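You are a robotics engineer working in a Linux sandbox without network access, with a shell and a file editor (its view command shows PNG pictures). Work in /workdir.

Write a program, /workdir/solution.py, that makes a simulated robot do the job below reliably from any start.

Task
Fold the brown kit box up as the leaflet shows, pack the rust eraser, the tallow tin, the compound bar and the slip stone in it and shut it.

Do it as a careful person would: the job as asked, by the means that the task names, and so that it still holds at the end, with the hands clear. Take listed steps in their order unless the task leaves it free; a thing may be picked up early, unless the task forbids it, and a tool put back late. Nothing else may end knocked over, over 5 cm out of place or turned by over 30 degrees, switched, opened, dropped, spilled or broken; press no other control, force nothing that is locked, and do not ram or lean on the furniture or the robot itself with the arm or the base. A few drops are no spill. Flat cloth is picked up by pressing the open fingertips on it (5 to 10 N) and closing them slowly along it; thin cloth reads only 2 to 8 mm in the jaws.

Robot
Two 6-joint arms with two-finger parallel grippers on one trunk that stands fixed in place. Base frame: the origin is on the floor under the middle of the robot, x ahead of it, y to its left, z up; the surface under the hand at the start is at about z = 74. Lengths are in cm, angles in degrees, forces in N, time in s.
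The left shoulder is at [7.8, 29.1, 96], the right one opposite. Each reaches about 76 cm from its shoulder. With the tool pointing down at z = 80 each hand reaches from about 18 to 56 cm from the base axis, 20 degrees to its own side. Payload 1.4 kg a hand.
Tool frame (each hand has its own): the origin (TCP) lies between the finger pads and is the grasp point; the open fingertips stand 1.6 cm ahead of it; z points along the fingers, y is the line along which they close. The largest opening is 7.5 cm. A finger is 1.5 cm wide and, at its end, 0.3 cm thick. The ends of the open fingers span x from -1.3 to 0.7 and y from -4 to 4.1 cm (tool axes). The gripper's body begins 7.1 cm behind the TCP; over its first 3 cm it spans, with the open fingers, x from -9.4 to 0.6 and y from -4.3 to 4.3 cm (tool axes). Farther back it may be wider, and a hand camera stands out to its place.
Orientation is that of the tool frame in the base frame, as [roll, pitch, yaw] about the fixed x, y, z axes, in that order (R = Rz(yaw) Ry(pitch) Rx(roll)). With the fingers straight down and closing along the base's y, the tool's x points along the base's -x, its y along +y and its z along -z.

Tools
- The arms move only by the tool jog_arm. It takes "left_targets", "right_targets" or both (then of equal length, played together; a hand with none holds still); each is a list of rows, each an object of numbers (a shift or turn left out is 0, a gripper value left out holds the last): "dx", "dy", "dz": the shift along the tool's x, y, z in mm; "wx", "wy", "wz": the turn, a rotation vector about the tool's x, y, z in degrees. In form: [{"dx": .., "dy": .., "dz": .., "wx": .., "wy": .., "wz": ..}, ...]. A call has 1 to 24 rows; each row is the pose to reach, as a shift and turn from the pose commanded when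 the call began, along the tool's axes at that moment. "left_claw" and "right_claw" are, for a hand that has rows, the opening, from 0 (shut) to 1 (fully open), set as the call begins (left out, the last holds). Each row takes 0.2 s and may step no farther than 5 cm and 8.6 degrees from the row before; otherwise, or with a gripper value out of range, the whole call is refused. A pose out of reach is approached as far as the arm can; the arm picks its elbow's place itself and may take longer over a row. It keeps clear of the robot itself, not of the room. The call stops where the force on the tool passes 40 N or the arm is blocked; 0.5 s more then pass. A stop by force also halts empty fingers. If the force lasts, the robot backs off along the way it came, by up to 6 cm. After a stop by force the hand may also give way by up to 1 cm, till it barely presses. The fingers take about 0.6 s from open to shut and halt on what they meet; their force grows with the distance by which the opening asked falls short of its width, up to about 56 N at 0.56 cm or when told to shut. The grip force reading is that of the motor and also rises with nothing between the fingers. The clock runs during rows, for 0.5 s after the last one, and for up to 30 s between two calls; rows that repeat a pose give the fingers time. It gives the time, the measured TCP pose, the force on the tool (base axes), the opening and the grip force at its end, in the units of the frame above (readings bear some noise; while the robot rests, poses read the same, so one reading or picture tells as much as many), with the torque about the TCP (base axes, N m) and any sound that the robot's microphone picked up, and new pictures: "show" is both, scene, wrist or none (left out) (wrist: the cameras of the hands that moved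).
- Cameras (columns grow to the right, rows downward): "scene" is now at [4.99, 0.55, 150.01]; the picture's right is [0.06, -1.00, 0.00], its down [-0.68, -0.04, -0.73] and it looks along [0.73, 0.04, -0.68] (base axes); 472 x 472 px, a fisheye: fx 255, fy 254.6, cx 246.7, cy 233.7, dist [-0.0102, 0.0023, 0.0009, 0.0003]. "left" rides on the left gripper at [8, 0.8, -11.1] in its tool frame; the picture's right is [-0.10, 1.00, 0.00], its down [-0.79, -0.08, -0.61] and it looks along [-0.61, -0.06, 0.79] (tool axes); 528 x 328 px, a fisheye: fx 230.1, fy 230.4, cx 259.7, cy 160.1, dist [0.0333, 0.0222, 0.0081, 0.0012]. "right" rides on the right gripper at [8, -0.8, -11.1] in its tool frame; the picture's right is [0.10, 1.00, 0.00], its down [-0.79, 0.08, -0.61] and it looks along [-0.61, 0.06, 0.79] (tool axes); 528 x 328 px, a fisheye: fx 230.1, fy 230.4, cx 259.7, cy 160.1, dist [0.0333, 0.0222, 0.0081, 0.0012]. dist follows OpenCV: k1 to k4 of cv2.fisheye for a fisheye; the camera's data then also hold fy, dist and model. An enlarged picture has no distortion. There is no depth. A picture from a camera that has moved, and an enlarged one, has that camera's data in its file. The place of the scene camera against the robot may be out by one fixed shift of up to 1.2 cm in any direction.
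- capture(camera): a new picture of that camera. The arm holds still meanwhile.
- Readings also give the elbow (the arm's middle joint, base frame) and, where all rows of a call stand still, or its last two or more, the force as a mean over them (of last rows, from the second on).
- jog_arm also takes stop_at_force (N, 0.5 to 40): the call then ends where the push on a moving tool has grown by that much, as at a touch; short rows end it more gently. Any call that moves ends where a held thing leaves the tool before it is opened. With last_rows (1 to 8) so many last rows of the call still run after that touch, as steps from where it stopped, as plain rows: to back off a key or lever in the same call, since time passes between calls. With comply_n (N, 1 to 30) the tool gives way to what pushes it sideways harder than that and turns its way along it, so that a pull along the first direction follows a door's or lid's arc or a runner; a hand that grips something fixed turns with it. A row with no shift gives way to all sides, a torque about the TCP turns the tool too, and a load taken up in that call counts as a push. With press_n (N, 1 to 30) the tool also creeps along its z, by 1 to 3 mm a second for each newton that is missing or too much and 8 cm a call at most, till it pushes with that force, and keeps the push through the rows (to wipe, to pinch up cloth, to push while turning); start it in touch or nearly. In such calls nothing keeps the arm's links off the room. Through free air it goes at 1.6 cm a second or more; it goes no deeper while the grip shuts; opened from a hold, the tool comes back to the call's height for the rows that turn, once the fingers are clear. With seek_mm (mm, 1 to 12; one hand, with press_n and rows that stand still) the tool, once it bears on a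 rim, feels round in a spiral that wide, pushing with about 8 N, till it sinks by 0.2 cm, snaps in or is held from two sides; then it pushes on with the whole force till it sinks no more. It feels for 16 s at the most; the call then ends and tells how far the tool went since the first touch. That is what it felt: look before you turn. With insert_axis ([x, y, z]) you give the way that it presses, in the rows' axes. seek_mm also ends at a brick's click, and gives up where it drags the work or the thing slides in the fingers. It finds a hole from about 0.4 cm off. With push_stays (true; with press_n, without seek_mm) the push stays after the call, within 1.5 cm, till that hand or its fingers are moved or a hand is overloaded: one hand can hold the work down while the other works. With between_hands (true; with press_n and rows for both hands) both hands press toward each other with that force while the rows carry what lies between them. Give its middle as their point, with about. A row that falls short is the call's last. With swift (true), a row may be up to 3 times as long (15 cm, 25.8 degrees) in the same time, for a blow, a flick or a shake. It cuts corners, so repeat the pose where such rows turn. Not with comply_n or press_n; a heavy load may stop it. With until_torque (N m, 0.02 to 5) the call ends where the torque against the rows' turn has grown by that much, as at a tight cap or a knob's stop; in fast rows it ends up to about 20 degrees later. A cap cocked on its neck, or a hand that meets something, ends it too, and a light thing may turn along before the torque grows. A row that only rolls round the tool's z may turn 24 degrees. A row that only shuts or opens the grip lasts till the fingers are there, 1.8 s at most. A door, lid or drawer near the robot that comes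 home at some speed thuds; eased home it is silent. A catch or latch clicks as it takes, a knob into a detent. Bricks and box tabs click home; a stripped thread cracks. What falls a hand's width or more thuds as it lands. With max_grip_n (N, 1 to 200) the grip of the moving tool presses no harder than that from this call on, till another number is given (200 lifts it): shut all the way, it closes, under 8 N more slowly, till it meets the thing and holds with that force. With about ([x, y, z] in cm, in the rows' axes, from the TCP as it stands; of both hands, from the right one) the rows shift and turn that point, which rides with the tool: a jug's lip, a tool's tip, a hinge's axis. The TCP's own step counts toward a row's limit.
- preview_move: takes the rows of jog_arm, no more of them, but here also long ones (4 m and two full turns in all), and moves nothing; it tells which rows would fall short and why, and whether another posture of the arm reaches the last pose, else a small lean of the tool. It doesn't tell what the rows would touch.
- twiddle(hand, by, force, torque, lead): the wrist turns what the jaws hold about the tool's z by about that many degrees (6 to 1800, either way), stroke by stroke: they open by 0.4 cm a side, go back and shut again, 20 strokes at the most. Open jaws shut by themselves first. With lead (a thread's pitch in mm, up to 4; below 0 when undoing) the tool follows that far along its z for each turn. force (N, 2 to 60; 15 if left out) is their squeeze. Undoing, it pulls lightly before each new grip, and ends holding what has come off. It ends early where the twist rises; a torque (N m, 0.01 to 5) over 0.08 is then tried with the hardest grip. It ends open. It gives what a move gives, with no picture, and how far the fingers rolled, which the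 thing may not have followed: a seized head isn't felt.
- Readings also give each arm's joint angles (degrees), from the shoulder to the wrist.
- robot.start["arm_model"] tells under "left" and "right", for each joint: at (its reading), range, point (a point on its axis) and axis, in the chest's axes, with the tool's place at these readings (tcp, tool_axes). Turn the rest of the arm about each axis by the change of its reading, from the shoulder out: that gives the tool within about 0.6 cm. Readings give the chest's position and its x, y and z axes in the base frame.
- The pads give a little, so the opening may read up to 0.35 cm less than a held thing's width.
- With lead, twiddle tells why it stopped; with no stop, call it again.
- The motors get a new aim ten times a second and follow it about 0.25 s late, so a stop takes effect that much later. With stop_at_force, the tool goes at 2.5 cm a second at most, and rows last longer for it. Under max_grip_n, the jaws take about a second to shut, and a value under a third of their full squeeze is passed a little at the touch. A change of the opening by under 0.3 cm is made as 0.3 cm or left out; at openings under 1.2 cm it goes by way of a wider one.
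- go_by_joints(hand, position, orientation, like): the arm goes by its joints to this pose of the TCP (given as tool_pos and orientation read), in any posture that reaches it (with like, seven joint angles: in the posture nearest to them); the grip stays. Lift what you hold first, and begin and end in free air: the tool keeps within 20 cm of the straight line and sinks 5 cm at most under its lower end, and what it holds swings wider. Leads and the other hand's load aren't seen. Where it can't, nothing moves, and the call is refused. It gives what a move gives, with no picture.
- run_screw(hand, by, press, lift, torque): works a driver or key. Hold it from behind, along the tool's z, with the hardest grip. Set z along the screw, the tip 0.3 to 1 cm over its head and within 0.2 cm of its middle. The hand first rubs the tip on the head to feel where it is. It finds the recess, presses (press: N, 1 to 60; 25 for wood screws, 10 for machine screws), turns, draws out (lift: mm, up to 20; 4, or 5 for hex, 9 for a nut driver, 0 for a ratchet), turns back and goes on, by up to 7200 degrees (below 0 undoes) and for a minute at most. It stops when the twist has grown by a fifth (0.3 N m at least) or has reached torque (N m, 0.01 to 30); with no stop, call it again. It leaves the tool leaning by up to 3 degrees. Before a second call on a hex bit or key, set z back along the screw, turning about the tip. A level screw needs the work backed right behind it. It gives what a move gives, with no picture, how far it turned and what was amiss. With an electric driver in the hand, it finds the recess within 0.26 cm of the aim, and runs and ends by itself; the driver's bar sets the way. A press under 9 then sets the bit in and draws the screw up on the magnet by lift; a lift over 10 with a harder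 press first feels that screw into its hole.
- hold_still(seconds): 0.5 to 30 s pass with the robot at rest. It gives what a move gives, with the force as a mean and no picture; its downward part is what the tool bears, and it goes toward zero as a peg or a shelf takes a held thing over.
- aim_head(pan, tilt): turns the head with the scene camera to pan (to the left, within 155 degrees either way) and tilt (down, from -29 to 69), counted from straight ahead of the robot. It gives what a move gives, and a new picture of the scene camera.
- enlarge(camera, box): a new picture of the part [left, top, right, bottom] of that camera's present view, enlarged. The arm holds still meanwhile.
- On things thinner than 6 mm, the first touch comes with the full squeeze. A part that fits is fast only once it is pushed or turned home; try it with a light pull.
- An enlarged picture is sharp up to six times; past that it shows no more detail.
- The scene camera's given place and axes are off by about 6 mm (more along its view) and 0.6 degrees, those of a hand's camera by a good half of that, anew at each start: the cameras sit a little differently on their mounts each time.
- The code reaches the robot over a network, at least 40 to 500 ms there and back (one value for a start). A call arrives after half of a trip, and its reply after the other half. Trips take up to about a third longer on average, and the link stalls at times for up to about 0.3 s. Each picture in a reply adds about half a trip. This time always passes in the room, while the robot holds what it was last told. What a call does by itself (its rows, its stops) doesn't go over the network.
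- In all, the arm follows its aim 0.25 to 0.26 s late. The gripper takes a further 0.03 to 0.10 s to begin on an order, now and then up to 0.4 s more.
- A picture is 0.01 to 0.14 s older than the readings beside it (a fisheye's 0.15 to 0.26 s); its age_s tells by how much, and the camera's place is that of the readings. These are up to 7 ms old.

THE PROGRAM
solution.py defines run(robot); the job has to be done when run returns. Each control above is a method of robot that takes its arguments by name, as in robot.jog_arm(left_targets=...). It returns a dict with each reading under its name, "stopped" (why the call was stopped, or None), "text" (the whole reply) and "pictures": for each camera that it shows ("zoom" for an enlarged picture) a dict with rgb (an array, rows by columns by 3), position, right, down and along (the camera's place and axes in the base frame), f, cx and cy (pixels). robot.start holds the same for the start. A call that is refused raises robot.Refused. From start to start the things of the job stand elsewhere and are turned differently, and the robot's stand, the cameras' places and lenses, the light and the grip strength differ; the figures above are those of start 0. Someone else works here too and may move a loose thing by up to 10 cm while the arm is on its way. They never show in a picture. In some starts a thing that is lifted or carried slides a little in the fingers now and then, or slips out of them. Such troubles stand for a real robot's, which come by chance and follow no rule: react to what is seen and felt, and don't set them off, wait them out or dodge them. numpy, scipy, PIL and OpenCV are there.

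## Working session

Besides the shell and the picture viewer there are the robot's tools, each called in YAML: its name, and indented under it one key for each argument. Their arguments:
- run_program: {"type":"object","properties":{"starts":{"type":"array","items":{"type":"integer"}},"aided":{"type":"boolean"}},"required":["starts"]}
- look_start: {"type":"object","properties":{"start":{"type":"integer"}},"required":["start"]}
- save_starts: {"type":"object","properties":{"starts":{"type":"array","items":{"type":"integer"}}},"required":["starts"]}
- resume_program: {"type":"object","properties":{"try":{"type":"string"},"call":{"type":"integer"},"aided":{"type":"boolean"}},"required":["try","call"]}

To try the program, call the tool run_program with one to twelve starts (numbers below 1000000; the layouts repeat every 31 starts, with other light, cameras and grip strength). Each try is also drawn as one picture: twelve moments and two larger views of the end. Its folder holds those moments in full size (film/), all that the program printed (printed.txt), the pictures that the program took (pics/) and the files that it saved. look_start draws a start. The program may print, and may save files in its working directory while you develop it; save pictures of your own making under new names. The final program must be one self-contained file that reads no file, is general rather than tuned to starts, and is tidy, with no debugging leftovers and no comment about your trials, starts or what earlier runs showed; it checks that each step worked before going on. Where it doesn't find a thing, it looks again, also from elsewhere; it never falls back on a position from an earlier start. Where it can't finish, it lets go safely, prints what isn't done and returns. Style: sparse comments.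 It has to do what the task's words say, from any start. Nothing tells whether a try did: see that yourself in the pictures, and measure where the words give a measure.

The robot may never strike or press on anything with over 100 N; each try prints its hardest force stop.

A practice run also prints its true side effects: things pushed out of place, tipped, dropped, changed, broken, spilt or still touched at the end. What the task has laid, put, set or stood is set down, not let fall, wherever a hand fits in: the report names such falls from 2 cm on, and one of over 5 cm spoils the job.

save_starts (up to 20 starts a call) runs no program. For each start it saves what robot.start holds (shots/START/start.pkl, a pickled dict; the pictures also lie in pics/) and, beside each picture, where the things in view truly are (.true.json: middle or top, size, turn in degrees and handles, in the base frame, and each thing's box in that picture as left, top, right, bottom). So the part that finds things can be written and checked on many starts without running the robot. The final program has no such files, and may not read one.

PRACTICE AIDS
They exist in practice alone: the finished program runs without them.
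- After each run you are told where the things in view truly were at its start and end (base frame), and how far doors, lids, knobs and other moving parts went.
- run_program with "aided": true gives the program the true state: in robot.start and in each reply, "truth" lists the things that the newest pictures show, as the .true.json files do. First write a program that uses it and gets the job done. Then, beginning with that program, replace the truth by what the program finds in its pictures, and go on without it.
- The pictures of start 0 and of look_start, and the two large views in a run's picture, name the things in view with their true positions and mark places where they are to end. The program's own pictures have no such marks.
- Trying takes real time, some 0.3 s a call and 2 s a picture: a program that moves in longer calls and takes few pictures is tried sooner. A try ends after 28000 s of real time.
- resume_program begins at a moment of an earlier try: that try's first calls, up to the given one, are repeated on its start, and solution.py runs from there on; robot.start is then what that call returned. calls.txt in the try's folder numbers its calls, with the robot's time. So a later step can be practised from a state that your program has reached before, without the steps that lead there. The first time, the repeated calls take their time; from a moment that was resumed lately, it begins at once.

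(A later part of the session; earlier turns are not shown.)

```bash
cd /workdir; cat src/d_things.py src/e_hands.py src/f_carry.py
```

```text
class Thing:
    """One of the things to pack: a block with a white band round its middle, or the round tin."""

    def __init__(self, name, size, low, high):
        self.name, self.size, self.colours, self.round = name, vec(*size), (low, high), size[0] == size[1]
        self.place, self.yaw = None, 0

    def pattern(self, yaw, slant, pitch):
        """Its coloured and its white parts as seen from above, its foot displaced by slant."""
        n = int(6.5 / pitch)
        image = np.zeros((8 * n + 4,) * 2, np.uint8)
        length, width = self.size[:2] / 2
        if self.round:
            parts = [(np.array([sincos(a) for a in range(0, 360, 15)]) * 0.88 * width, 1)]
        else:
            corners = np.array([(1, 1), (1, -1), (-1, -1), (-1, 1)]) * (length, width)
            parts = [(corners, 1), (corners * (0.47, 1), 2)]
        for depth in [0] if self.round else np.linspace(1, 0, 6):
            for corners, kind in parts:
                points = (corners @ turn(UP, yaw)[:2, :2].T + depth * slant) / pitch * 4 + 4 * n + 1.5
                cv2.fillConvexPoly(image, np.int32(points[:, ::-1] * 16), kind, shift=4)
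        return [cv2.resize(np.float32(image == k), (2 * n + 1,) * 2, interpolation=cv2.INTER_AREA) for k in (1, 2)]

    def scan(self, view, x0, x1, y0, y1, pitch, yaws):
        """Its best fit in that part of the table: (share of it that is seen, place, yaw)."""
        n = int(6.5 / pitch)
        points = grid(x0 - n * pitch, x1 + (n + 1) * pitch, y0 - n * pitch, y1 + (n + 1) * pitch, pitch, TABLE + self.size[2])
        pixels = view.project(points)
        colour = np.dstack([view.hue, view.light])
        own = sample(((colour > self.colours[0]) & (colour < self.colours[1])).all(-1), pixels)
        white = (norm(view.hue - (0.1, -0.04)) < 0.085) & (view.light > -0.05)
        ground = (norm(view.hue) < 0.055) & (view.light < 0.3) | (norm(view.hue - (0.26, 0.19)) < 0.08)
        white, ground = sample(white, pixels), sample(ground, pixels)
        ray = view.origin - vec((x0 + x1) / 2, (y0 + y1) / 2, TABLE)
        best = -1, None, 0
        for yaw in yaws[:1] if self.round else yaws:
            ends, band = self.pattern(yaw, np.clip(ray[:2] / ray[2] * self.size[2], -3, 3), pitch)
            score = cv2.matchTemplate(own - ground - white / 2, ends, cv2.TM_CCORR) / ends.sum()
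            if not self.round:
                middle = cv2.matchTemplate(white - ground - own / 2, band, cv2.TM_CCORR) / band.sum()
                score = (score + middle + np.minimum(score, middle)) / 3
            _, top, _, (j, i) = cv2.minMaxLoc(score)
            if top > best[0]:
                best = top, points[i + n, j + n] * (1, 1, 0) + TABLE * UP, yaw
        return best

    def find(self, *sights):
        """Looks for it in each (view, (x0, x1, y0, y1)); tells whether it is there."""
        fits = []
        for view, region in sights:
            _, (x, y, _), yaw = self.scan(view, *region, 0.4, range(0, 180, 15))
            fits.append(self.scan(view, x - 1.2, x + 1.2, y - 1.2, y + 1.2, 0.1, np.arange(yaw - 21, yaw + 22, 3)))
        score, place, yaw = max(fits, key=lambda fit: fit[0])
        self.score = score
        if score > 0.35:
            self.place, self.yaw = place, yaw
        return score > 0.35


def make_things():
    return [Thing('rust eraser', (6.4, 4, 2), (-0.05, -0.4, -1.5), (0.16, -0.07, 0.2)),
            Thing('tallow tin', (5.2, 5.2, 2), (-3, -3, -3), (-0.15, -0.35, 3)),
            Thing('compound bar', (6.6, 3, 2), (-3, 0.08, -3), (-0.14, 3, 3)),
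            Thing('slip stone', (7, 2.6, 1.8), (0.37, 0.1, -3), (3, 3, 3))]


class Hands(Body):
    """Simple things that a hand does."""

    def go(self, arm, p, R, pt=TIP, claw=None, over=10):
        """Up, across and down to p."""
        here, z = arm.aim[0] + arm.aim[1] @ pt, TABLE + over
        self.move({arm: [(np.maximum(here, (-99, -99, z)), arm.aim[1]), (np.maximum(p, (-99, -99, z)), R), (p, R)]},
                  pt=pt, claw=claw, step=4.5)

    def touch(self, arm, p, R, force=4, pt=TIP, claw=0, over=9):
        """Sets the fingertip down on p, and tells where it came to rest."""
        low = 0.75 * abs(R[2, 0]) * UP
        self.go(arm, p + low + 2 * UP, R, pt, claw, over)
        self.move({arm: [(p + low + 0.3 * UP, R), (p + low, R, -force * UP)]}, step=0.45, pt=pt)
        return arm.tip(pt)

    def hold(self, arm, p, R, force, over=9):
        self.touch(arm, p, R, over=over)
        self.move({arm: [(arm.tip(), R, force)]})

    def leave(self, arm, up=10, aside=NONE, pt=TIP):
        p, R = arm.tip(pt), arm.aim[1]
        self.move({arm: [(p, R, arm.aim[2] * 0.2), (p + UP, R), (p + up * UP + aside, R)]}, pt=pt)

    def park(self, *arms, wide=False):
        ways = {}
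        for arm in arms or self.arms:
            s, here = arm.side, arm.aim[0] + arm.aim[1] @ TIP
            ways[arm] = [(vec(30, 37 * s, TABLE + 24), frame(-UP, vec(-1, 0, 0)))]
            if here[2] < TABLE + 16:
                ways[arm].insert(0, (vec(here[0], here[1] + 2 * s, TABLE + 16), arm.aim[1]))
            if wide:
                ways[arm].append((vec(14, 53 * s, TABLE + 24), frame(vec(0, 0.3 * s, -1), vec(-0.4, -s, 0))))
        ways = {arm: w for arm, w in ways.items() if norm(w[-1][0] - arm.tip()) > 3}
        if ways:
            self.move(ways, step=4.8)

    def wait(self, seconds):
        self.call('hold_still', seconds=seconds)

    def wrist_view(self, arm):
        picture = self.call('capture', camera=arm.name)['pictures'][arm.name]
        return View(picture, compose(compose((arm.p, arm.R), arm.mount), invert(arm.reading)))


class Eyes(Hands):
    """What is known of the table, the box and the things."""

    def __init__(self, robot):
        super().__init__(robot)
        self.things, self.angles, self.fix = make_things(), {}, (NONE, np.eye(3))

    def zoom(self, points):
        pixels = self.scene.project(points)
        low, high = pixels.min(0), pixels.max(0)
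        half = min(max((high - low).max() / 2 + 14, 40), 230)
        middle = np.clip((low + high) / 2, half, np.array(self.scene.light.shape[::-1]) - half)
        box = np.r_[middle - half, middle + half].astype(int).tolist()
        return View(self.call('enlarge', camera='scene', box=box)['pictures']['zoom'], self.fix)

    def overview(self):
        self.park(wide=True)
        return self.zoom(np.array([(x, y, TABLE) for x in (25, 70) for y in (-42, 42)]))

    def first_look(self):
        """Finds the blank, and sets the scene camera right by it."""
        self.park(wide=True)
        picture = self.call('aim_head', pan=0, tilt=58)['pictures']['scene']
        self.scene = View(picture)
        self.box = Box(self.seek(self.overview()))
        view = self.zoom(self.box_points())
        pose, _ = align(view, self.box.pose, {}, vec(3, 3, 1.2, 0.5, 0.5, 4), (10, 5, 3, 1.5))
        self.box = Box(lying(*pose[0][:2], heading(pose[1]), self.box.lid))
        self.fix = compose(self.box.pose, invert(pose))
        self.scene = View(picture, self.fix)
        self.front, self.back = self.arms[::-self.box.lid]
        self.map_table()

    def seek(self, view):
        pose, count = max((align(view, p, self.angles, vec(5, 5, 0, 0, 0, 8), (8, 5, 3, 1.5))
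                           for p in search(view, self.angles)), key=lambda f: f[1])
        if count < 30:
            raise Failed('the box is not found')
        return pose

    def box_points(self):
        return outline(self.box.pose, self.angles)[0]

    def footprint(self, pose):
        """The cells of the map that the box covers in this pose."""
        return fill(np.zeros(self.cells.shape[:2], np.uint8), 2 * (outline(pose, self.angles)[0] - self.cells[0, 0])[:, 1::-1])

    def map_table(self):
        """The table's free top, its front edge, and how far from the robot the leaflet stands."""
        self.cells = grid(10, 100, -75, 75, 0.5)
        x, y = self.cells[:, 0, 0], self.cells[0, :, 1]
        green = sample(self.scene.table & (self.scene.light > -0.45), self.scene.project(self.cells)) > 0.5
        green = cv2.morphologyEx(np.uint8(green), cv2.MORPH_OPEN, np.ones((3, 3)))
        self.edge = np.percentile(x[green.argmax(0)][green.any(0) & (y > -40) & (y < 55)], 30)
        free = green | cv2.dilate(self.footprint(self.box.pose), np.ones((5, 5)))
        free[x < self.edge] = 0
        filled = cv2.morphologyEx(free, cv2.MORPH_CLOSE, cv2.getStructuringElement(cv2.MORPH_ELLIPSE, (21, 21)))
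        self.free = np.where(np.abs(y) < 54, filled, free)
        self.leaflet = x[((filled[:, np.abs(y) < 26] == 0).sum(1) > 6) & (x > self.edge + 25)].min(initial=100)

    def calibrate_arms(self):
        """The hands' cameras look at the flat blank from several postures."""
        x, y, _ = self.box(0, 7, 0)
        B = Box(lying(min(np.clip(x, 37, 46), self.leaflet - 18), np.clip(y, -8, 8), 0))
        shots = {arm: [] for arm in self.arms}
        self.park()
        for posture, side, out, u, v, z in ((B.square, 5, 10, 0, 16, 14), (B.square, 12, 25, 7, 19, 10),
                                            (B.square, 42, 5, 0, 13, 8), (B.square, 0, -5, -5, 13, 8),
                                            (B.lean, 10, 3, -3, 20, 11), (B.lean, 32, -3, 6, 10, 8),
                                            (B.lean, 32, 10, -8, 10, 8)):
            self.move({arm: [(B(u, arm.side * v, z), posture(arm, side, out))] * 4 for arm in self.arms},
                      claw=1, step=4.5, show='wrist')
            for arm in self.arms:
                shots[arm].append((arm.q, arm.reading, self.reply['pictures'][arm.name]))
        good = [calibrate(arm, shots[arm], self.box.pose) for arm in self.arms]
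        for arm in self.arms:
            arm.read(self.reply)
            arm.settle()
        return good

    def look(self):
        """Finds the box anew, with the hands out of the way."""
        self.park()
        view = self.zoom(self.box_points())
        pose, count = align(view, self.box.pose, self.angles, vec(4, 4, 0, 0, 0, 8), (30, 16, 8, 4, 2))
        self.box, self.view, self.count = Box(pose), view, count
        return self.box


class Carrier(Eyes):
    """Moves the things, and the box as a whole."""

    def find_things(self, things):
        self.park(wide=True)
        for bands in (((-64, 0), (0, 58)), ((-64, -25), (-25, 20), (20, 58))):
            regions = [(max(self.edge, 15), 82, *band) for band in bands]
            sights = [(self.zoom(np.array([(x, y, TABLE) for x in r[:2] for y in r[2:]])), r) for r in regions]
            things = [t for t in things if not t.find(*sights)]
            if not things:
                return
        raise Failed('the %s is not found' % things[0].name)

    def grasp_for(self, arm, thing):
        """The most upright grasp that the arm reaches: (tool axes, width, tilt)."""
        out = thing.place - arm.true.points[0]
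        radial = np.degrees(np.arctan2(out[1], out[0]))
        choices = [(tilt + 3 * abs(roll) + 1.5 * abs(skew) + across, tilt, roll, skew, across)
                   for tilt in (0, 15, 30, 45, 60) for roll in (0, -12, 12) for skew in (0, -12, 12, -24, 24)
                   for across in ((0, 90) if thing.size[0] < JAW - 0.8 and not skew else (0,))]
        for _, tilt, roll, skew, across in sorted(choices):
            yaw = radial + skew + (0 if thing.round else wrap(thing.yaw + across - radial, 180))
            R = turn(UP, yaw) @ turn((1, 0, 0), roll) @ turn((0, 1, 0), -tilt) @ frame(-UP, vec(-1, 0, 0))
            if all(norm(arm.true.ik(thing.place + z * UP - R @ TIP, R, vec(0, 50, 60, 50, 90, 0), TIP, SPARE + 1)[1:]) < 1
                   for z in (0.5, 5)):
                return R, thing.size[0 if across else 1], max(tilt, 2 * abs(roll), across / 2)
        raise Failed('the %s is out of reach' % thing.name)

    def pick(self, thing, over):
        """Takes the thing and lifts it; tells the arm, or None if it was missed."""
        arm = self.left if thing.place[1] > 0 else self.right
        self.park(arm)
        for _ in range(3):
            R, width, _ = self.grasp_for(arm, thing)
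            last = thing.place
            self.go(arm, last + 5 * UP - 4 * R[:, 2], R, claw=1, over=over)
            if not thing.find((self.wrist_view(arm), np.repeat(last[:2], 2) + (-13, 13, -13, 13))):
                return None
            if norm(thing.place - last) < 2.5:
                break
        R, width, _ = self.grasp_for(arm, thing)
        on_card = cv2.dilate(self.footprint(self.box.pose), np.ones((5, 5)))[self.cell(thing.place)]
        p = thing.place + (0.35 + CARD * on_card + 0.75 * abs(R[2, 0]) + (width / 2 + 1.2) * abs(R[2, 1])) * UP
        claw = min(1, (width + 3) / JAW)
        self.move({arm: [(p + 3.5 * UP, R)] * 2}, claw=claw, step=1.5)
        miss = p + 3.5 * UP - arm.tip()
        self.move({arm: [(p + miss * (0.6, 0.6, 0), R)] * 2}, step=0.7)
        self.move({arm: [(arm.aim[0] + R @ TIP, R)] * 7}, claw=0, max_grip_n=GRIP)
        thing.held = compose(invert((arm.p, arm.R)), (thing.place, turn(UP, thing.yaw)))
        self.move({arm: [(p + 3 * UP, R)]}, step=1)
        if arm.width > 1.2:
            return arm
        self.move({arm: [(p + 3 * UP, R)] * 2 + [(p + 8 * UP, R)]}, claw=1)
        return None

    def put(self, arm, thing, place, yaw, over):
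        """Sets the held thing down, its long side (or the jaws' normal) along yaw; tells whether it got there."""
        pt, grip = thing.held[0], arm.aim[1]
        axis = np.cross(grip[:, 1], UP) if thing.round else grip @ thing.held[1][:, 0]
        swing = wrap(yaw - np.degrees(np.arctan2(axis[1], axis[0])), 180)
        R = min((turn(UP, swing + k) @ grip for k in (0, 180)), key=lambda R: R[0, 0])
        self.go(arm, place + over * UP, R, pt, over=over)
        if arm.width > 1.2:
            self.move({arm: [(place + 2 * UP, R)] * 2}, pt=pt, step=1.5)
            place = place + (place - arm.tip(pt)) * (0.7, 0.7, 0)
            self.move({arm: [(place + 0.2 * UP, R), (place, R, -4 * UP)]}, pt=pt, step=0.4)
        arrived = arm.width > 1.2
        here = arm.tip(pt)
        self.move({arm: [(here, R)] * 4 + [(here + 7.5 * UP, R)]}, pt=pt, step=1.5,
                  claw=min(1, (arm.width + 1.5) / JAW), max_grip_n=200)
        if arrived:
            thing.place, thing.yaw = place * (1, 1, 0) + TABLE * UP, yaw
        return arrived

    def carry(self, thing, target, over):
        """Brings the thing to target(arm), which gives (place, yaw)."""
        for _ in range(5):
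            arm = self.pick(thing, over)
            if arm and self.put(arm, thing, *target(arm), over):
                return
            self.find_things([thing])
        raise Failed('the %s could not be carried' % thing.name)

    def cell(self, p):
        return tuple(np.clip(np.round((p - self.cells[0, 0])[:2] * 2).astype(int), 0, np.array(self.cells.shape[:2]) - 1))

    def make_room(self, *stations):
        """Sets aside what lies on the box or in its way to these places (x, y), and what is hard to reach."""
        B = self.box
        swept = self.footprint(B.pose)
        for x, y in stations:
            for k in np.linspace(0, 1, 6):
                swept |= self.footprint(lying(*(B.middle[:2] + k * (vec(x, y) - B.middle[:2])), B.yaw * (1 - k), B.lid))
            B = Box(lying(x, y, 0, B.lid))
        room, margin = (cv2.distanceTransform(m, cv2.DIST_L2, 5) / 2 for m in (1 - swept, self.free))

        def spot(arm):
            tilt = self.grasp_for(arm, thing)[2]
            out = (self.cells - arm.true.points[0])[..., :2]
            apart = np.min([norm(self.cells - t.place) for t in self.things if t is not thing], 0)
            cost = (3 * np.maximum(9.5 - room, 0) ** 2 + 30 * np.maximum(5.5 - margin, 0) ** 2
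                    + 5 * np.maximum(10 - apart, 0) ** 2 + 5 * np.maximum(24 - self.cells[..., 0], 0) ** 2
                    + np.maximum(np.abs(norm(out) - 37 - tilt / 8) - 9 + tilt / 10, 0) ** 2
                    + 3 * np.maximum(arm.side * self.cells[..., 1] - 50, 0) ** 2 + 0.2 * norm(self.cells - thing.place))
            i = np.unravel_index(np.where(arm.side * self.cells[..., 1] > 5, cost, 1e9).argmin(), cost.shape)
            return self.cells[i], np.degrees(np.arctan2(out[i][1], out[i][0]))

        for thing in sorted(self.things, key=lambda t: -room[self.cell(t.place)]):
            arm = self.left if thing.place[1] > 0 else self.right
            if room[self.cell(thing.place)] < 6.5 or self.grasp_for(arm, thing)[2] > 20:
                self.carry(thing, spot, 9)

    def shift(self, x, y, spots, within=1.2):
        """Slides the box to (x, y), square to the robot, with a fingertip pressed on each of two spots (v)."""
        for _ in range(6):
            B = self.box
            way = vec(x, y) - B.middle[:2]
            if norm(way) < within and abs(B.yaw) < 2.5:
                return
            n = int(max(abs(B.yaw) / 8, norm(way) / 4)) + 1
            stages = [Box(lying(*(B.middle[:2] + way * k), B.yaw * (1 - k), B.lid)) for k in np.linspace(0, 1, n + 1)]
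            tracks = {}
            for arm, v in zip((self.front, self.back), spots):
                options = [np.array([S(u, v + dv, CARD) for S in stages]) for u in np.arange(-6, 6.1, 1.5) for dv in (-2, 0, 2)]
                tracks[arm] = min(options, key=lambda t: 9 * max(self.edge + 3 - t[:, 0].min(), 0) + max(t[:, 0].max() - 52, 0)
                                  + 0.1 * norm(t[0] - B(0, v, 0)))
            R = {arm: stages[-1].lean(arm, 15, np.clip(t[:, 0].max() - 35, 0, 22)) for arm, t in tracks.items()}
            self.move({arm: [(t[0] + 12 * UP, R[arm]), (t[0] + 2 * UP, R[arm])] for arm, t in tracks.items()}, claw=0, step=4.5)
            self.move({arm: [(t[0] + 0.5 * UP, R[arm]), (t[0] + 0.2 * UP, R[arm], -6 * UP)] for arm, t in tracks.items()}, step=0.5)
            for arm, t in tracks.items():
                t += arm.tip() - t[0]
            push = {arm: unit(t[-1] - t[0]) * 3 - 6 * UP for arm, t in tracks.items()}
            self.move({arm: [(p, R[arm], push[arm]) for p in t] for arm, t in tracks.items()}, step=1)
            for _ in range(3):
                short = {arm: (t[-1] - arm.tip()) * (1, 1, 0) for arm, t in tracks.items()}
                if max(map(norm, short.values())) < 0.4:
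                    break
                push = {arm: push[arm] + 0.9 * short[arm] for arm in tracks}
                self.move({arm: [(t[-1], R[arm], push[arm])] * 2 for arm, t in tracks.items()}, step=0.5)
            self.move({arm: [(arm.tip(), R[arm], -3 * UP), (arm.tip() + UP, R[arm]), (arm.tip() + 10 * UP, R[arm])]
                       for arm in tracks})
            self.box = stages[-1]
            self.look()
        if norm(vec(x, y) - self.box.middle[:2]) > 3 or abs(self.box.yaw) > 8:
            raise Failed('the box could not be slid into place')
```

```bash
cd /workdir; cat src/g_fold.py src/h_job.py src/dev.py ex/r2.py ex/r3.py
```

```text
def round_about(hinge, out, angle, radius, push=0, lag=0):
    """A point on the circle round a level crease, and a push along the circle."""
    (s, c), (sp, cp) = sincos(angle), sincos(angle + lag)
    return hinge + radius * (out * c + UP * s), push * (UP * cp - out * sp)


class Folder(Carrier):
    """Folds the creases. s is 1 for the far side of the box and -1 for the near one, e 1 for its back, -1 for its front."""

    def clamp(self, arm, s, v, force=0):
        """Takes a standing side wall between the jaws, and presses it on the table."""
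        B = self.box
        R = B.lean(arm, 32, 8 if B(s * SIDE, v, 0)[0] > 53 else -4 * s)
        self.go(arm, B(s * (SIDE + 0.2), v, 1.8), R, claw=0.6)
        self.move({arm: [(B(s * SIDE, v, 1.5), R)] * 3}, claw=0)
        if force:
            self.move({arm: [(arm.tip(), R, -3 * UP), (arm.tip() - 0.5 * UP, R, -force * UP)]}, step=1.5)
        self.st(arm, 'clamp')  #D

    def unclamp(self, arm):
        p, R = arm.tip(), arm.aim[1]
        self.move({arm: [(p, R)]})
        self.move({arm: [(p, R)] * 2 + [(p + 9 * UP, R)]}, claw=0.6)

    def tilt(self, arm, holder, hinge, out, top, force):
        """Breaks a crease: the holder keeps its panel down while the arm tips the clamped box up, and back."""
        start, R = arm.tip(), arm.aim[1]

        def tipped(angle, share=1):
            Q = turn(np.cross(UP, out), angle)
            return hinge + Q @ (start - hinge), Q @ R, Q @ UP * min(angle / 4, force) * share

        self.move({arm: [tipped(a) for a in (4, 8, 12, 20, top)]}, step=1.5)
        self.ang('tilt', 'scene'); self.st(arm, 'top')  #D
        self.wait(2)
        self.move({arm: [tipped(20, 0.4), tipped(10, 0)]}, step=1.5)
        p, Rh = holder.tip(), holder.aim[1]
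        self.move({holder: [(p, Rh, -2 * UP), (p + 3 * UP + out, Rh), (p + 10 * UP + out, Rh)],
                   arm: [tipped(a, 0) for a in (10, 5, 0)]}, step=1.5)
        self.unclamp(arm)

    def catch(self, arm, rim, out, R, push):
        """Brings an open fingertip in along the table up against the card's rim; tells the tip and where it stopped."""
        pt, start = finger(R, out), rim + 1.5 * out
        if start[0] > self.edge + 1.2:
            start[2], down = self.touch(arm, start, R, 3, pt, claw=1)[2], -2.5 * UP
        else:
            start[2], down = TABLE + (-0.3 if rim[0] < self.edge - 1 else 0.9), NONE
            self.go(arm, start + 2 * UP, R, pt, claw=1)
            self.move({arm: [(start, R)] * 2}, pt=pt, step=0.5)
        self.st(arm, 'down', pt)  #D
        self.move({arm: [(start, R, down), (start - 1.5 * out, R, down - push * out)]}, pt=pt, step=0.6)
        self.st(arm, 'in', pt)  #D
        return pt, arm.tip(pt)

    def swing(self, arm, hinge, out, R, pt, radius, top, moment):
        """Pushes a panel on round its crease, a little at a time, and harder where it doesn't give."""
        last = -90
        for _ in range(12):
            x, z = (arm.tip(pt) - hinge) @ np.c_[out, UP]
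            angle = np.degrees(np.arctan2(z, x)) % 360
            print('    swing a %.0f r %.1f M %.0f' % (angle, np.hypot(x, z), moment))  #D
            if angle > top - 4:
                break
            moment, last = moment * (1.15 if angle < last + 5 else 1), angle
            target = min(angle + 18, top)
            p, force = round_about(hinge, out, target, radius, moment / max(np.hypot(x, z), radius), angle + 10 - target)
            self.move({arm: [(p, R, force)] * 2}, pt=pt, step=1.5)

    def fold_over(self, arm, crease, out, length, R, top, seconds):
        """Lifts a pre-broken panel by its rim, lays it over by top and lets it spring back."""
        pt, tip = self.catch(arm, crease + (length - 0.3) * out, out, R, 4)
        hinge = tip - (length - 0.1) * out
        hinge[2] = TABLE + 0.5
        rows = [round_about(hinge - 1.2 * UP, out, a, length, push, 60 - a) for a, push in ((15, 7), (30, 7.5), (45, 6.5), (60, 6))]
        self.move({arm: [(p, R, force) for p, force in rows]}, pt=pt, step=1)
        self.ang('lift', arm.name); self.st(arm, '60', pt)  #D
        hinge, radius = hinge + ((crease - hinge) @ out) * out, 0.72 * length
        self.swing(arm, hinge, out, R, pt, radius, top, 17)
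        self.ang('over', arm.name); self.st(arm, 'over', pt)  #D
        self.wait(seconds)
        rows = [round_about(hinge, out, a, radius, 1.5) for a in (top - 5, (top + 85) / 2, 90)]
        self.move({arm: [(p, R, force) for p, force in rows] + [(hinge + 2.5 * out + z * UP, R) for z in (5, 10)]}, pt=pt, step=1.5)

    def break_far_side(self):
        """Holds the far side down and lifts the rest of the blank by its near rim."""
        B, arm, holder = self.box, self.front, self.back
        out = B.way(-1, 0, 0)
        self.hold(holder, B(11.3, 2, CARD), B.lean(holder, 34, 10), 3 * out - 15 * UP)
        self.st(holder, 'hold')  #D
        R, length = B.lean(arm, 35, 13, -15), 2 * SIDE + WALL
        pt, tip = self.catch(arm, B(-SIDE - WALL, B.local(holder.tip())[1] - 1, 0), out, R, 5)

        def lifted(angle, along, across):
            p, force = round_about(tip - length * out, out, angle, length, across)
            return p, R, force - along * unit(p - tip + length * out)

        self.move({arm: [lifted(0, 6, -2)] + [lifted(a, 6, min(0.3 + a / 8, 1.5)) for a in (2, 6, 12, 20, 28, 38)]}, pt=pt, step=1.5)
        self.ang('lift', 'scene'); self.st(arm, 'top', pt)  #D
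        self.wait(2)
        self.move({arm: [lifted(25, 4, 0.5), lifted(15, 2, 0), (lifted(15, 0, 0)[0] + 2.5 * out, R)]}, pt=pt, step=2)
        self.leave(holder)

    def break_near_side(self):
        B, arm, holder = self.box, self.front, self.back
        self.hold(holder, B(-11.2, 2, CARD), B.lean(holder, 34, np.clip(2 * (B.middle[0] - 39), -5, 8)), -15 * UP)
        self.st(holder, 'hold')  #D
        self.clamp(arm, 1, -2)
        self.tilt(arm, holder, B(-SIDE, 0, 0), B.way(-1, 0, 0), 38, 2.5)

    def fold_side(self, s):
        B, arm, holder = self.box, self.front, self.back
        u = max(-3 * s, self.edge + 6 - B.middle[0])
        self.hold(holder, B(u, 4, CARD), B.lean(holder, 34, 10 if s > 0 else -7), B.way(3 * s, 0, -16))
        self.st(holder, 'hold')  #D
        self.fold_over(arm, B(s * SIDE, -3.5, 0), B.way(s, 0, 0), WALL, B.lean(arm, 35, -13 * s, 15 * s), 140, 15)
        self.leave(holder)

    def fold_ear(self, s, e):
        """Sweeps the ear round with one finger, then pinches it against its wall."""
        B, (arm, holder) = self.box, (self.front, self.back)[::-e]
        self.clamp(holder, s, -3.4 * e, 14)
        R = B.lean(arm, 30, 0, 10 * (s > 0))
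        pt = finger(R, B.way(-s, 0, 0))

        def swept(angle, push, radius=4.0):
            sin, cos = sincos(angle)
            return (B(s * (SIDE - radius * sin + 1.2 * max(cos, 0)), e * (EAR + radius * cos + 0.9 * sin), 2.5), R,
                    B.way(-s * cos, -e * sin, 0) * push)

        self.go(arm, swept(-30, 0, 4.6)[0], R, pt, claw=1)
        self.move({arm: [swept(-10, 0), swept(5, 1.5)] + [swept(a, 2.5) for a in range(15, 136, 20)]}, pt=pt, step=1)
        self.ang('swept', arm.name); self.st(arm, 'swept', pt)  #D
        R = B.lean(arm, 30)
        self.move({arm: [(B(s * (SIDE - 0.6), e * 5, 2.8), R)] * 6}, claw=1.2 / JAW, step=1)
        self.ang('pinched', arm.name); self.st(arm, 'pinched')  #D
        self.move({arm: [(B(s * (SIDE - 2), e * v, z), R) for v, z in ((5, 3.5), (7, 5.5), (8, 9))]}, claw=1, step=1)
        self.unclamp(holder)

    def break_front(self):
        B, arm, holder = self.box, self.back, self.front
        self.hold(holder, B(self.axis(), -10.5, CARD), B.lean(holder, 35), -15 * UP)
        self.st(holder, 'hold')  #D
        self.clamp(arm, -1, 4)
        self.tilt(arm, holder, B(0, -END, 0), B.way(0, -1, 0), 34, 3)

    def axis(self):
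        """Where across the box it can be pressed on without tipping over the table's edge."""
        return max(0, self.edge + 7 - self.box.middle[0])

    def fold_front(self):
        """Stands the front wall up, rolls the inner wall over the ears and pinches it home."""
        B, arm, holder = self.box, self.front, self.back
        out = B.way(0, -1, 0)
        self.hold(holder, B(0, 3, CARD), B.lean(holder, 34), 2 * out - 16 * UP)
        self.st(holder, 'hold')  #D
        if self.angles['front'] < 25:
            R = B.square(arm, 25)
            pt = finger(R, out)
            start = self.touch(arm, B(0, -22, 0), R, 2, pt, claw=1)
            hinge = B(0, -END, start[2] - TABLE)
            rows = [round_about(hinge - 1.2 * UP, out, a, 10.6, 3.5, max(55 - a, 0)) for a in range(15, 76, 10)]
            self.move({arm: [(start, R, -UP), (hinge + 10.9 * out, R, -2 * out - UP)] + [(p, R, force) for p, force in rows]},
                      pt=pt, step=1.5)
            self.move({arm: [(p, R) for p, _ in rows[-2:-5:-1]] + [(B(0, -22, 8), R), (B(0, -22, 13), R)]}, pt=pt)
        R = B.square(arm, 35)
        pt = finger(R, -out) - 0.3 * R.T @ out
        reach = 9.5 if self.angles.get('top', 0) < 15 else 6.5
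        rows = [round_about(B(0, -END, 0.5), out, a, reach, push) for a, push in ((25, 0), (45, 1.5), (60, 2.5), (75, 3), (90, 3.5))]
        self.go(arm, B(0, -21.5, 4), R, pt, claw=1, over=13)
        self.move({arm: [(p, R, force) for p, force in rows]}, pt=pt, step=1.5)
        self.ang('up', arm.name); self.st(arm, 'up', pt)  #D
        for stretch in (((100, 6, 35, 0), (120, 6, 30, 0), (150, 6.5, 22, 0), (180, 7, 15, 10)),
                        ((195, 8, 8, 20), (210, 8, 3, 30)), ((225, 8, 0, 35), (240, 8, 0, 40))):
            rows = [round_about(B(0, -8.4, 6), out, angle, 4, push, -lag) + (side,) for angle, push, side, lag in stretch]
            self.move({arm: [(p, B.square(arm, side), force) for p, force, side in rows]}, pt=pt, step=1)
            self.ang('rolled', arm.name); self.st(arm, 'rolled', pt)  #D
        self.pinch_front(arm)
        self.leave(holder)

    def pinch_front(self, arm):
        B = self.box
        R = B.square(arm, 0)
        self.move({arm: [(B(0, -8.2, 2.8), R, -2 * UP)] * 4}, claw=1.6 / JAW, step=1)
        # As the grip eases, the push draws the inner wall's tabs down into their slots.
        for grip, force in ((GRIP, 6), (GRIP, 27), (22, 26), (16, 22), (8, 10)):
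            self.move({arm: [(arm.tip(), R, -force * UP)] * 5}, claw=0, max_grip_n=grip)
        self.ang('pinched', arm.name); self.st(arm, 'pinch')  #D
        self.move({arm: [(arm.tip(), R)] * 2})
        top = B(0, B.local(arm.tip())[1] + 0.25, WALL + 0.3)
        self.move({arm: [(arm.tip(), R)] * 2 + [(top + 2.5 * UP, R)]}, claw=0.5, max_grip_n=200)
        self.ang('released', arm.name)  #D
        R = B.lean(arm, 0)
        self.move({arm: [(top + 2.5 * UP, R), (top + 1.2 * UP, R), (top + 1.2 * UP, R)]}, claw=0)
        top += (top - arm.tip()) * (0.7, 0.7, 0)
        self.move({arm: [(top, R, -4 * UP)]}, step=0.5)
        self.st(arm, 'on top')  #D
        for force in (18, 30):
            if arm.tip()[2] > TABLE + 4.6:
                self.move({arm: [(arm.tip(), R, -force * UP)] * 3}, step=1.5)
            self.ang('pressed', arm.name); self.st(arm, 'pressed')  #D
        self.leave(arm, 6, B.way(0, -8, 0))

    def fold_back(self):
        """Folds the back wall's crease by standing the tray up on it."""
        B, arm, holder = self.box, self.front, self.back
        self.hold(holder, B(-1.2, 11.2, CARD), B.square(holder, 48), B.way(0, -2, -20))
        self.st(holder, 'hold')  #D
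        hinge, out, R = B(0, END, 0), B.way(0, -1, 0), B.square(arm, 55)
        self.go(arm, B(0, -11, 3), R, claw=0)
        self.move({arm: [(B(0, -9, 3), R, -5 * out)]}, step=0.7)
        self.st(arm, 'on')  #D
        x, z = (arm.tip() - hinge) @ np.c_[out, UP]

        def tipped(angle, across, along=6):
            p, force = round_about(hinge, out, angle + np.degrees(np.arctan2(z, x)), np.hypot(x, z), across)
            return p, B.square(arm, 55 - 0.45 * angle), force - along * unit(p - hinge)

        self.move({arm: [tipped(a, min(a / 3, 2.2)) for a in (0, 3, 8, 15, 30, 45)]}, step=1.5)
        self.ang('45', 'scene'); self.st(arm, '45'); self.st(holder, 'h')  #D
        self.move({arm: [tipped(a, 1.8) for a in (60, 75, 88)]}, step=1.5)
        self.ang('88', 'scene'); self.st(arm, '88'); self.st(holder, 'h')  #D
        self.move({arm: [tipped(a, (a - 50) / 40) for a in (80, 60, 45, 30, 20)] + [tipped(20, 0, 0), (B(0, -12, 10), R)]}, step=1.5)
        self.ang('free', 'scene')  #D
        self.leave(holder, aside=-4 * out)

    def break_wing(self, s):
        B, arm, holder = self.box, self.front, self.back
        self.hold(holder, B(s * 10.8, 24, CARD), B.lean(holder, 30, 10 if s > 0 else -3), -15 * UP)
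        self.st(holder, 'hold')  #D
        self.clamp(arm, -s, 2.5)
        self.tilt(arm, holder, B(s * WING, 0, 0), B.way(s, 0, 0), 38, 2)

    def break_flap(self):
        B, arm, holder = self.box, self.front, self.back
        self.hold(holder, B(0, 32, CARD), B.lean(holder, 30), -15 * UP)
        self.st(holder, 'hold')  #D
        self.clamp(arm, -1, 2.5)
        self.tilt(arm, holder, B(0, FLAP, 0), B.way(0, 1, 0), 34, 1.5)

    def hold_lid(self, u, push):
        """Presses the lid, which hovers on the folded back crease, down on the table."""
        B, arm = self.box, self.front
        R, hinge, out = B.square(arm, 22), B(max(u, self.edge + 5 - B.middle[0]), END, CARD), B.way(0, 1, 0)
        arc = [round_about(hinge, out, a, 9.7)[0] for a in (50, 35, 20, 8, 1)]
        self.go(arm, arc[0], R, claw=0, over=15)
        self.move({arm: [(p, R) for p in arc[1:]] + [(arc[-1], R, -4 * UP)]}, step=0.7)
        self.move({arm: [(arm.tip(), R, push - 16 * UP)]})
        self.st(arm, 'hold'); self.ang('lid held', 'scene')  #D

    def free_lid(self):
        B, arm = self.box, self.front
        R, hinge = arm.aim[1], B(B.local(arm.tip())[0], END, CARD)
        arc = [round_about(hinge, B.way(0, 1, 0), a, norm(arm.tip() - hinge))[0] for a in (0, 10, 25, 45)]
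        self.move({arm: [(arc[0], R, -3 * UP)] + [(p, R) for p in arc[1:]] + [(arc[-1] + 8 * UP, R)]}, step=1.5)

    def fold_wing(self, s):
        B, arm = self.box, self.back
        self.hold_lid(-3 * s, B.way(3 * s, 0, 0))
        self.fold_over(arm, B(s * WING, 25, 0), B.way(s, 0, 0), 4.66, B.lean(arm, 35, -13 * s, 15 * s), 166, 2)
        self.park(arm)
        self.free_lid()

    def fold_flap(self):
        B, arm = self.box, self.back
        self.hold_lid(0, B.way(0, 3, 0))
        self.fold_over(arm, B(0, FLAP, 0), B.way(0, 1, 0), 4.6, B.square(arm, 25), 112, 0.5)
        self.park(arm)
        self.free_lid()

    def behind_lid(self, wall, lid, along, push, side, drag=0):
        """A way for the back hand: on the lid's outside, along from its crease, with the creases at these angles."""
        B, (s, c), (sl, cl) = self.box, sincos(wall), sincos(wall + lid)
        return (B(0, END + WALL * c + along * cl + 0.4 * sl, CARD / 2 + WALL * s + along * sl - 0.4 * cl), B.square(self.back, side),
                B.way(0, drag * cl - push * sl, drag * sl + push * cl))

    def raise_lid(self):
        """Stands the back wall up with the lid on it, and breaks the lid's crease."""
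        B, arm, holder, way = self.box, self.back, self.front, self.behind_lid
        self.hold(holder, B(0, -1, CARD), B.square(holder, 30), B.way(0, 2, -16))
        self.st(holder, 'hold')  #D
        R = B.square(arm, 62)
        self.go(arm, B(0, 34, 2.5), R, claw=0, over=16)
        self.move({arm: [(B(0, 28, 2.5), R), way(20, 3, 14, 1.5, 66), way(35, 5, 13.5, 1.5, 70)]
                   + [way(wall, 5, 13.5, 1.5, 70) for wall in (45, 60, 75, 90)]}, step=1.5)
        self.ang('90', 'scene'); self.st(arm, '90'); self.wl()  #D
        self.move({arm: [way(90, lid, 13.5, 2, 65) for lid in (15, 32)]}, step=1.5)
        self.ang('30', 'scene'); self.st(arm, '30'); self.wl()  #D
        self.wait(20)
        self.move({arm: [way(wall, 10, 13.5, 0, 70) for wall in (90, 70, 50, 35)] + [(B(0, 31, 13), R), (B(0, 31, 24), R)]})
        self.leave(holder)


class Job(Folder):
    def prepare(self):
        self.first_look()
        self.find_things(self.things)
        print('edge', self.edge, 'leaflet', self.leaflet, 'box', self.box.middle, self.box.yaw, [t.place[:2] for t in self.things])  #D
        print('calibration', self.calibrate_arms())
        self.y = -6 * self.box.lid
        self.look()
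        self.make_room((min(41, self.leaflet - 20), self.y), (self.near(), self.y))
        self.look()

    def near(self):
        return min(max(41, self.edge + 12.5), self.leaflet - 17)

    def station(self, low, high):
        """Has the box square before the robot, between these distances."""
        x, y, _ = self.box.middle
        if not low - 0.6 < x < high + 0.6 or abs(y - self.y) > 3 or abs(self.box.yaw) > 5:
            self.shift(np.clip(x, low, high), self.y, (0, 20) if self.angles.get('front', 0) > 5 else (-11, 18), 0.8)

    def first_station(self):
        """A distance at which the near rim lies either well on the table or well over its edge."""
        if self.edge < 23.8:
            return min(max(41, self.edge + 18.4), self.leaflet - 17)
        return min(41, self.edge + 13.5)

    def sides(self):
        x = self.first_station()
        self.station(x, x)
        self.break_far_side()
        self.angles['side', 1] = 14
        self.look()
        self.station(min(38, self.leaflet - 19), min(42, self.leaflet - 19))
        self.fold_side(1)
        self.angles['side', 1] = 85
        self.look()
        self.mark('far')  #D
        self.station(self.near(), self.near() + 2)
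        self.break_near_side()
        self.angles['side', -1] = 14
        self.look()
        self.fold_side(-1)
        self.angles['side', -1] = 85
        self.look()
        self.mark('sides')  #D

    def ears(self):
        for s, e in ((-1, -1), (1, -1), (1, 1), (-1, 1)):
            if s > 0:
                self.station(min(38, self.leaflet - 19), min(44, self.leaflet - 19))
            else:
                self.station(max(39, self.edge + 11.5), 52)
            self.fold_ear(s, e)
            self.angles['ear', s, e] = 85
            self.look()
        self.mark('ears')  #D

    def front_wall(self):
        x = max(min(41, self.leaflet - 17), self.edge + 8)
        self.station(x - 1, x + 2)
        self.break_front()
        self.angles['front'] = 12
        self.look()
        self.mark('prefront')  #D
        self.fold_front()
        self.angles.update(front=90, top=90, inner=90)
        self.look()
        self.mark('front')  #D

    def lid_creases(self):
        self.station(max(39, self.edge + 12.2), 52)
        self.break_wing(-1)
        self.angles['wing', -1] = 14
        self.look()
        x = min(max(41, self.edge + 6), 43.5, self.leaflet - 17.5)
        self.station(x - 1, x + 1)
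        self.break_wing(1)
        self.angles['wing', 1] = 14
        self.look()
        self.break_flap()
        self.angles['flap'] = 12
        self.look()
        self.mark('creased')  #D
        self.fold_back()
        self.angles['back'] = 30
        self.look()
        self.mark('back')  #D

    def lid_parts(self):
        for s in (1, -1):
            self.fold_wing(s)
            self.angles['wing', s] = 92
            self.look()
        self.fold_flap()
        self.angles['flap'] = 60
        self.look()
        self.mark('flap')  #D
        self.raise_lid()
        self.angles.update(back=50, lid=12)
        self.look()
        self.mark('raised')  #D

# ---- development only ----
import pickle,builtins,os,base64,zlib
np.set_printoptions(precision=1,suppress=True,linewidth=200)
RES=None
def print(*a):
    if os.environ.get('DRY'): return builtins.print(*a)
    with open('log.txt','a') as f: builtins.print(*a,file=f)
TN={'front wall':'front','wall top':'top','inner wall':'inner','back wall':'back','lid':'lid','lid flap':'flap'}
class Dev(Job):
    def __init__(s,robot):
        s.n=0; s.truth={}; s.seen=[]; s.shown={}
        if RES:
            s.__dict__.update(pickle.loads(zlib.decompress(base64.b64decode(RES)))); s.robot=robot
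        else: super().__init__(robot)
        s.note(robot.start)
    def note(s,r):
        if r.get('truth'):
            s.seen=[t['name'].replace('brown kit box ','') for t in r['truth']]
            s.truth.update(zip(s.seen,r['truth']))
    def call(s,name,**k):
        s.n+=1; r=super().call(name,**k); s.note(r)
        extra=[l[:150] for l in r['text'].split('\n') if l and not l.startswith(('t:','left_','right_','chest','head','stops so far','stopped in','heard')) and 'joints allow' not in l]
        if r.get('heard'): print('  SOUND',s.n,r.get('heard'))
        if name=='jog_arm' and (extra or r['stopped']): print('  [%d]'%s.n,(r['stopped'] or '')[:90],*extra)
        return r
    def mark(s,tag):
        print('MARK',tag,s.n)
        d={k:v for k,v in s.__dict__.items() if k not in ('robot','view','scene','reply','cells')}
        d['reply']={k:v for k,v in s.reply.items() if k!='pictures'}
        sc=View.__new__(View); sc.origin,sc.axes,sc.light=s.scene.origin,s.scene.axes,np.zeros(s.scene.light.shape,'uint8'); sc.camera={k:v for k,v in s.scene.camera.items() if k!='rgb'}
        d['scene']=sc; d['cells']=s.cells
        class P(pickle.Pickler):
            def reducer_override(p,o):
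                if isinstance(o,type) and o.__name__ in ('Arm','Chain','Box','Thing','View'): return eval,("CLASSES['%s']"%o.__name__,)
                return NotImplemented
        with open('mark_%s_%d.pkl'%(tag,s.n),'wb') as f: P(f).dump(d)
    def st(s,a,tag,pt=TIP):
        B=s.box; print('[%d] %s %s at'%(s.n,tag,a.name[0]),B.local(a.tip(pt)),'off',B.R.T@(a.tip(pt)-a.aim[0]-a.aim[1]@pt),'F',B.R.T@a.force(pt),'w',a.width)
    def true_angles(s):
        out={}; m=s.box.lid
        for n in s.seen:
            t=s.truth[n]
            if 'now' not in t: continue
            w=n.split(); sg=(-1 if w[0]=='left' else 1)*m
            out[TN[n] if n in TN else ('side',sg) if w[1]=='side' else ('wing',sg) if w[1]=='lid' else ('ear',sg,-1 if w[1]=='front' else 1)]=t['now']
        if 'lid' in s.seen and 'back' not in out and not s.truth['brown kit box']['tilt']: out['back']=s.wall()
        return out
    def ang(s,tag,cam=None):
        if cam=='zoom': s.zoom(s.box_points())
        elif cam: s.call('capture',camera=cam)
        b=s.truth.get('brown kit box')
        if not b: return
        now={k:v for k,v in s.true_angles().items() if abs(v-s.shown.get(k,0))>(0.6 if k in ("top","inner") else 1.9)}; s.shown.update(now)
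        nm=lambda k:k if isinstance(k,str) else k[0]+''.join('+' if x>0 else '-' for x in k[1:])
        print('[%d] %s:'%(s.n,tag),', '.join('%s %d'%(nm(n),round(v)) for n,v in now.items()),'|',*b['centre'][:2],int(b['yaw']),'tilt %d'%b['tilt'] if b['tilt'] else '')
    def wall(s):
        l=s.truth['lid']; b=s.truth['brown kit box']; _,v,z=Box(lying(*b['centre'][:2],wrap(b['yaw'],180),s.box.lid)).local(vec(*l['centre'])); a=np.radians(l['now'])
        return np.degrees(np.arctan2(z-0.15,v-END)-np.arctan2(8.15*np.sin(a),WALL+8.15*np.cos(a)))
    def wl(s):
        if 'lid' in s.seen: print('    wall %.0f lid %.0f'%(s.wall(),s.truth['lid']['now']))
    def look(s,*a,**k):
        B=super().look(*a,**k); s.ang('look (%.1f %.1f %.0f) n=%d'%(*B.middle[:2],B.yaw,s.count))
        if s.truth: pickle.dump(dict(pic=s.view.camera,fix=s.fix,pose=B.pose,angles=dict(s.angles),true=s.true_angles(),shown=dict(s.shown),box=s.truth['brown kit box']),open('look_%03d.pkl'%s.n,'wb'))
        return B
builtins.CLASSES={c.__name__:c for c in (Arm,Chain,Box,Thing,View)}
def run(robot):
    b=Dev(robot)
    if not RES: b.prepare(); b.mark('ready')
    b.sides(); b.ears(); b.front_wall()
def run(robot):
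    b=Dev(robot)
    b.lid_creases(); b.lid_parts()
```

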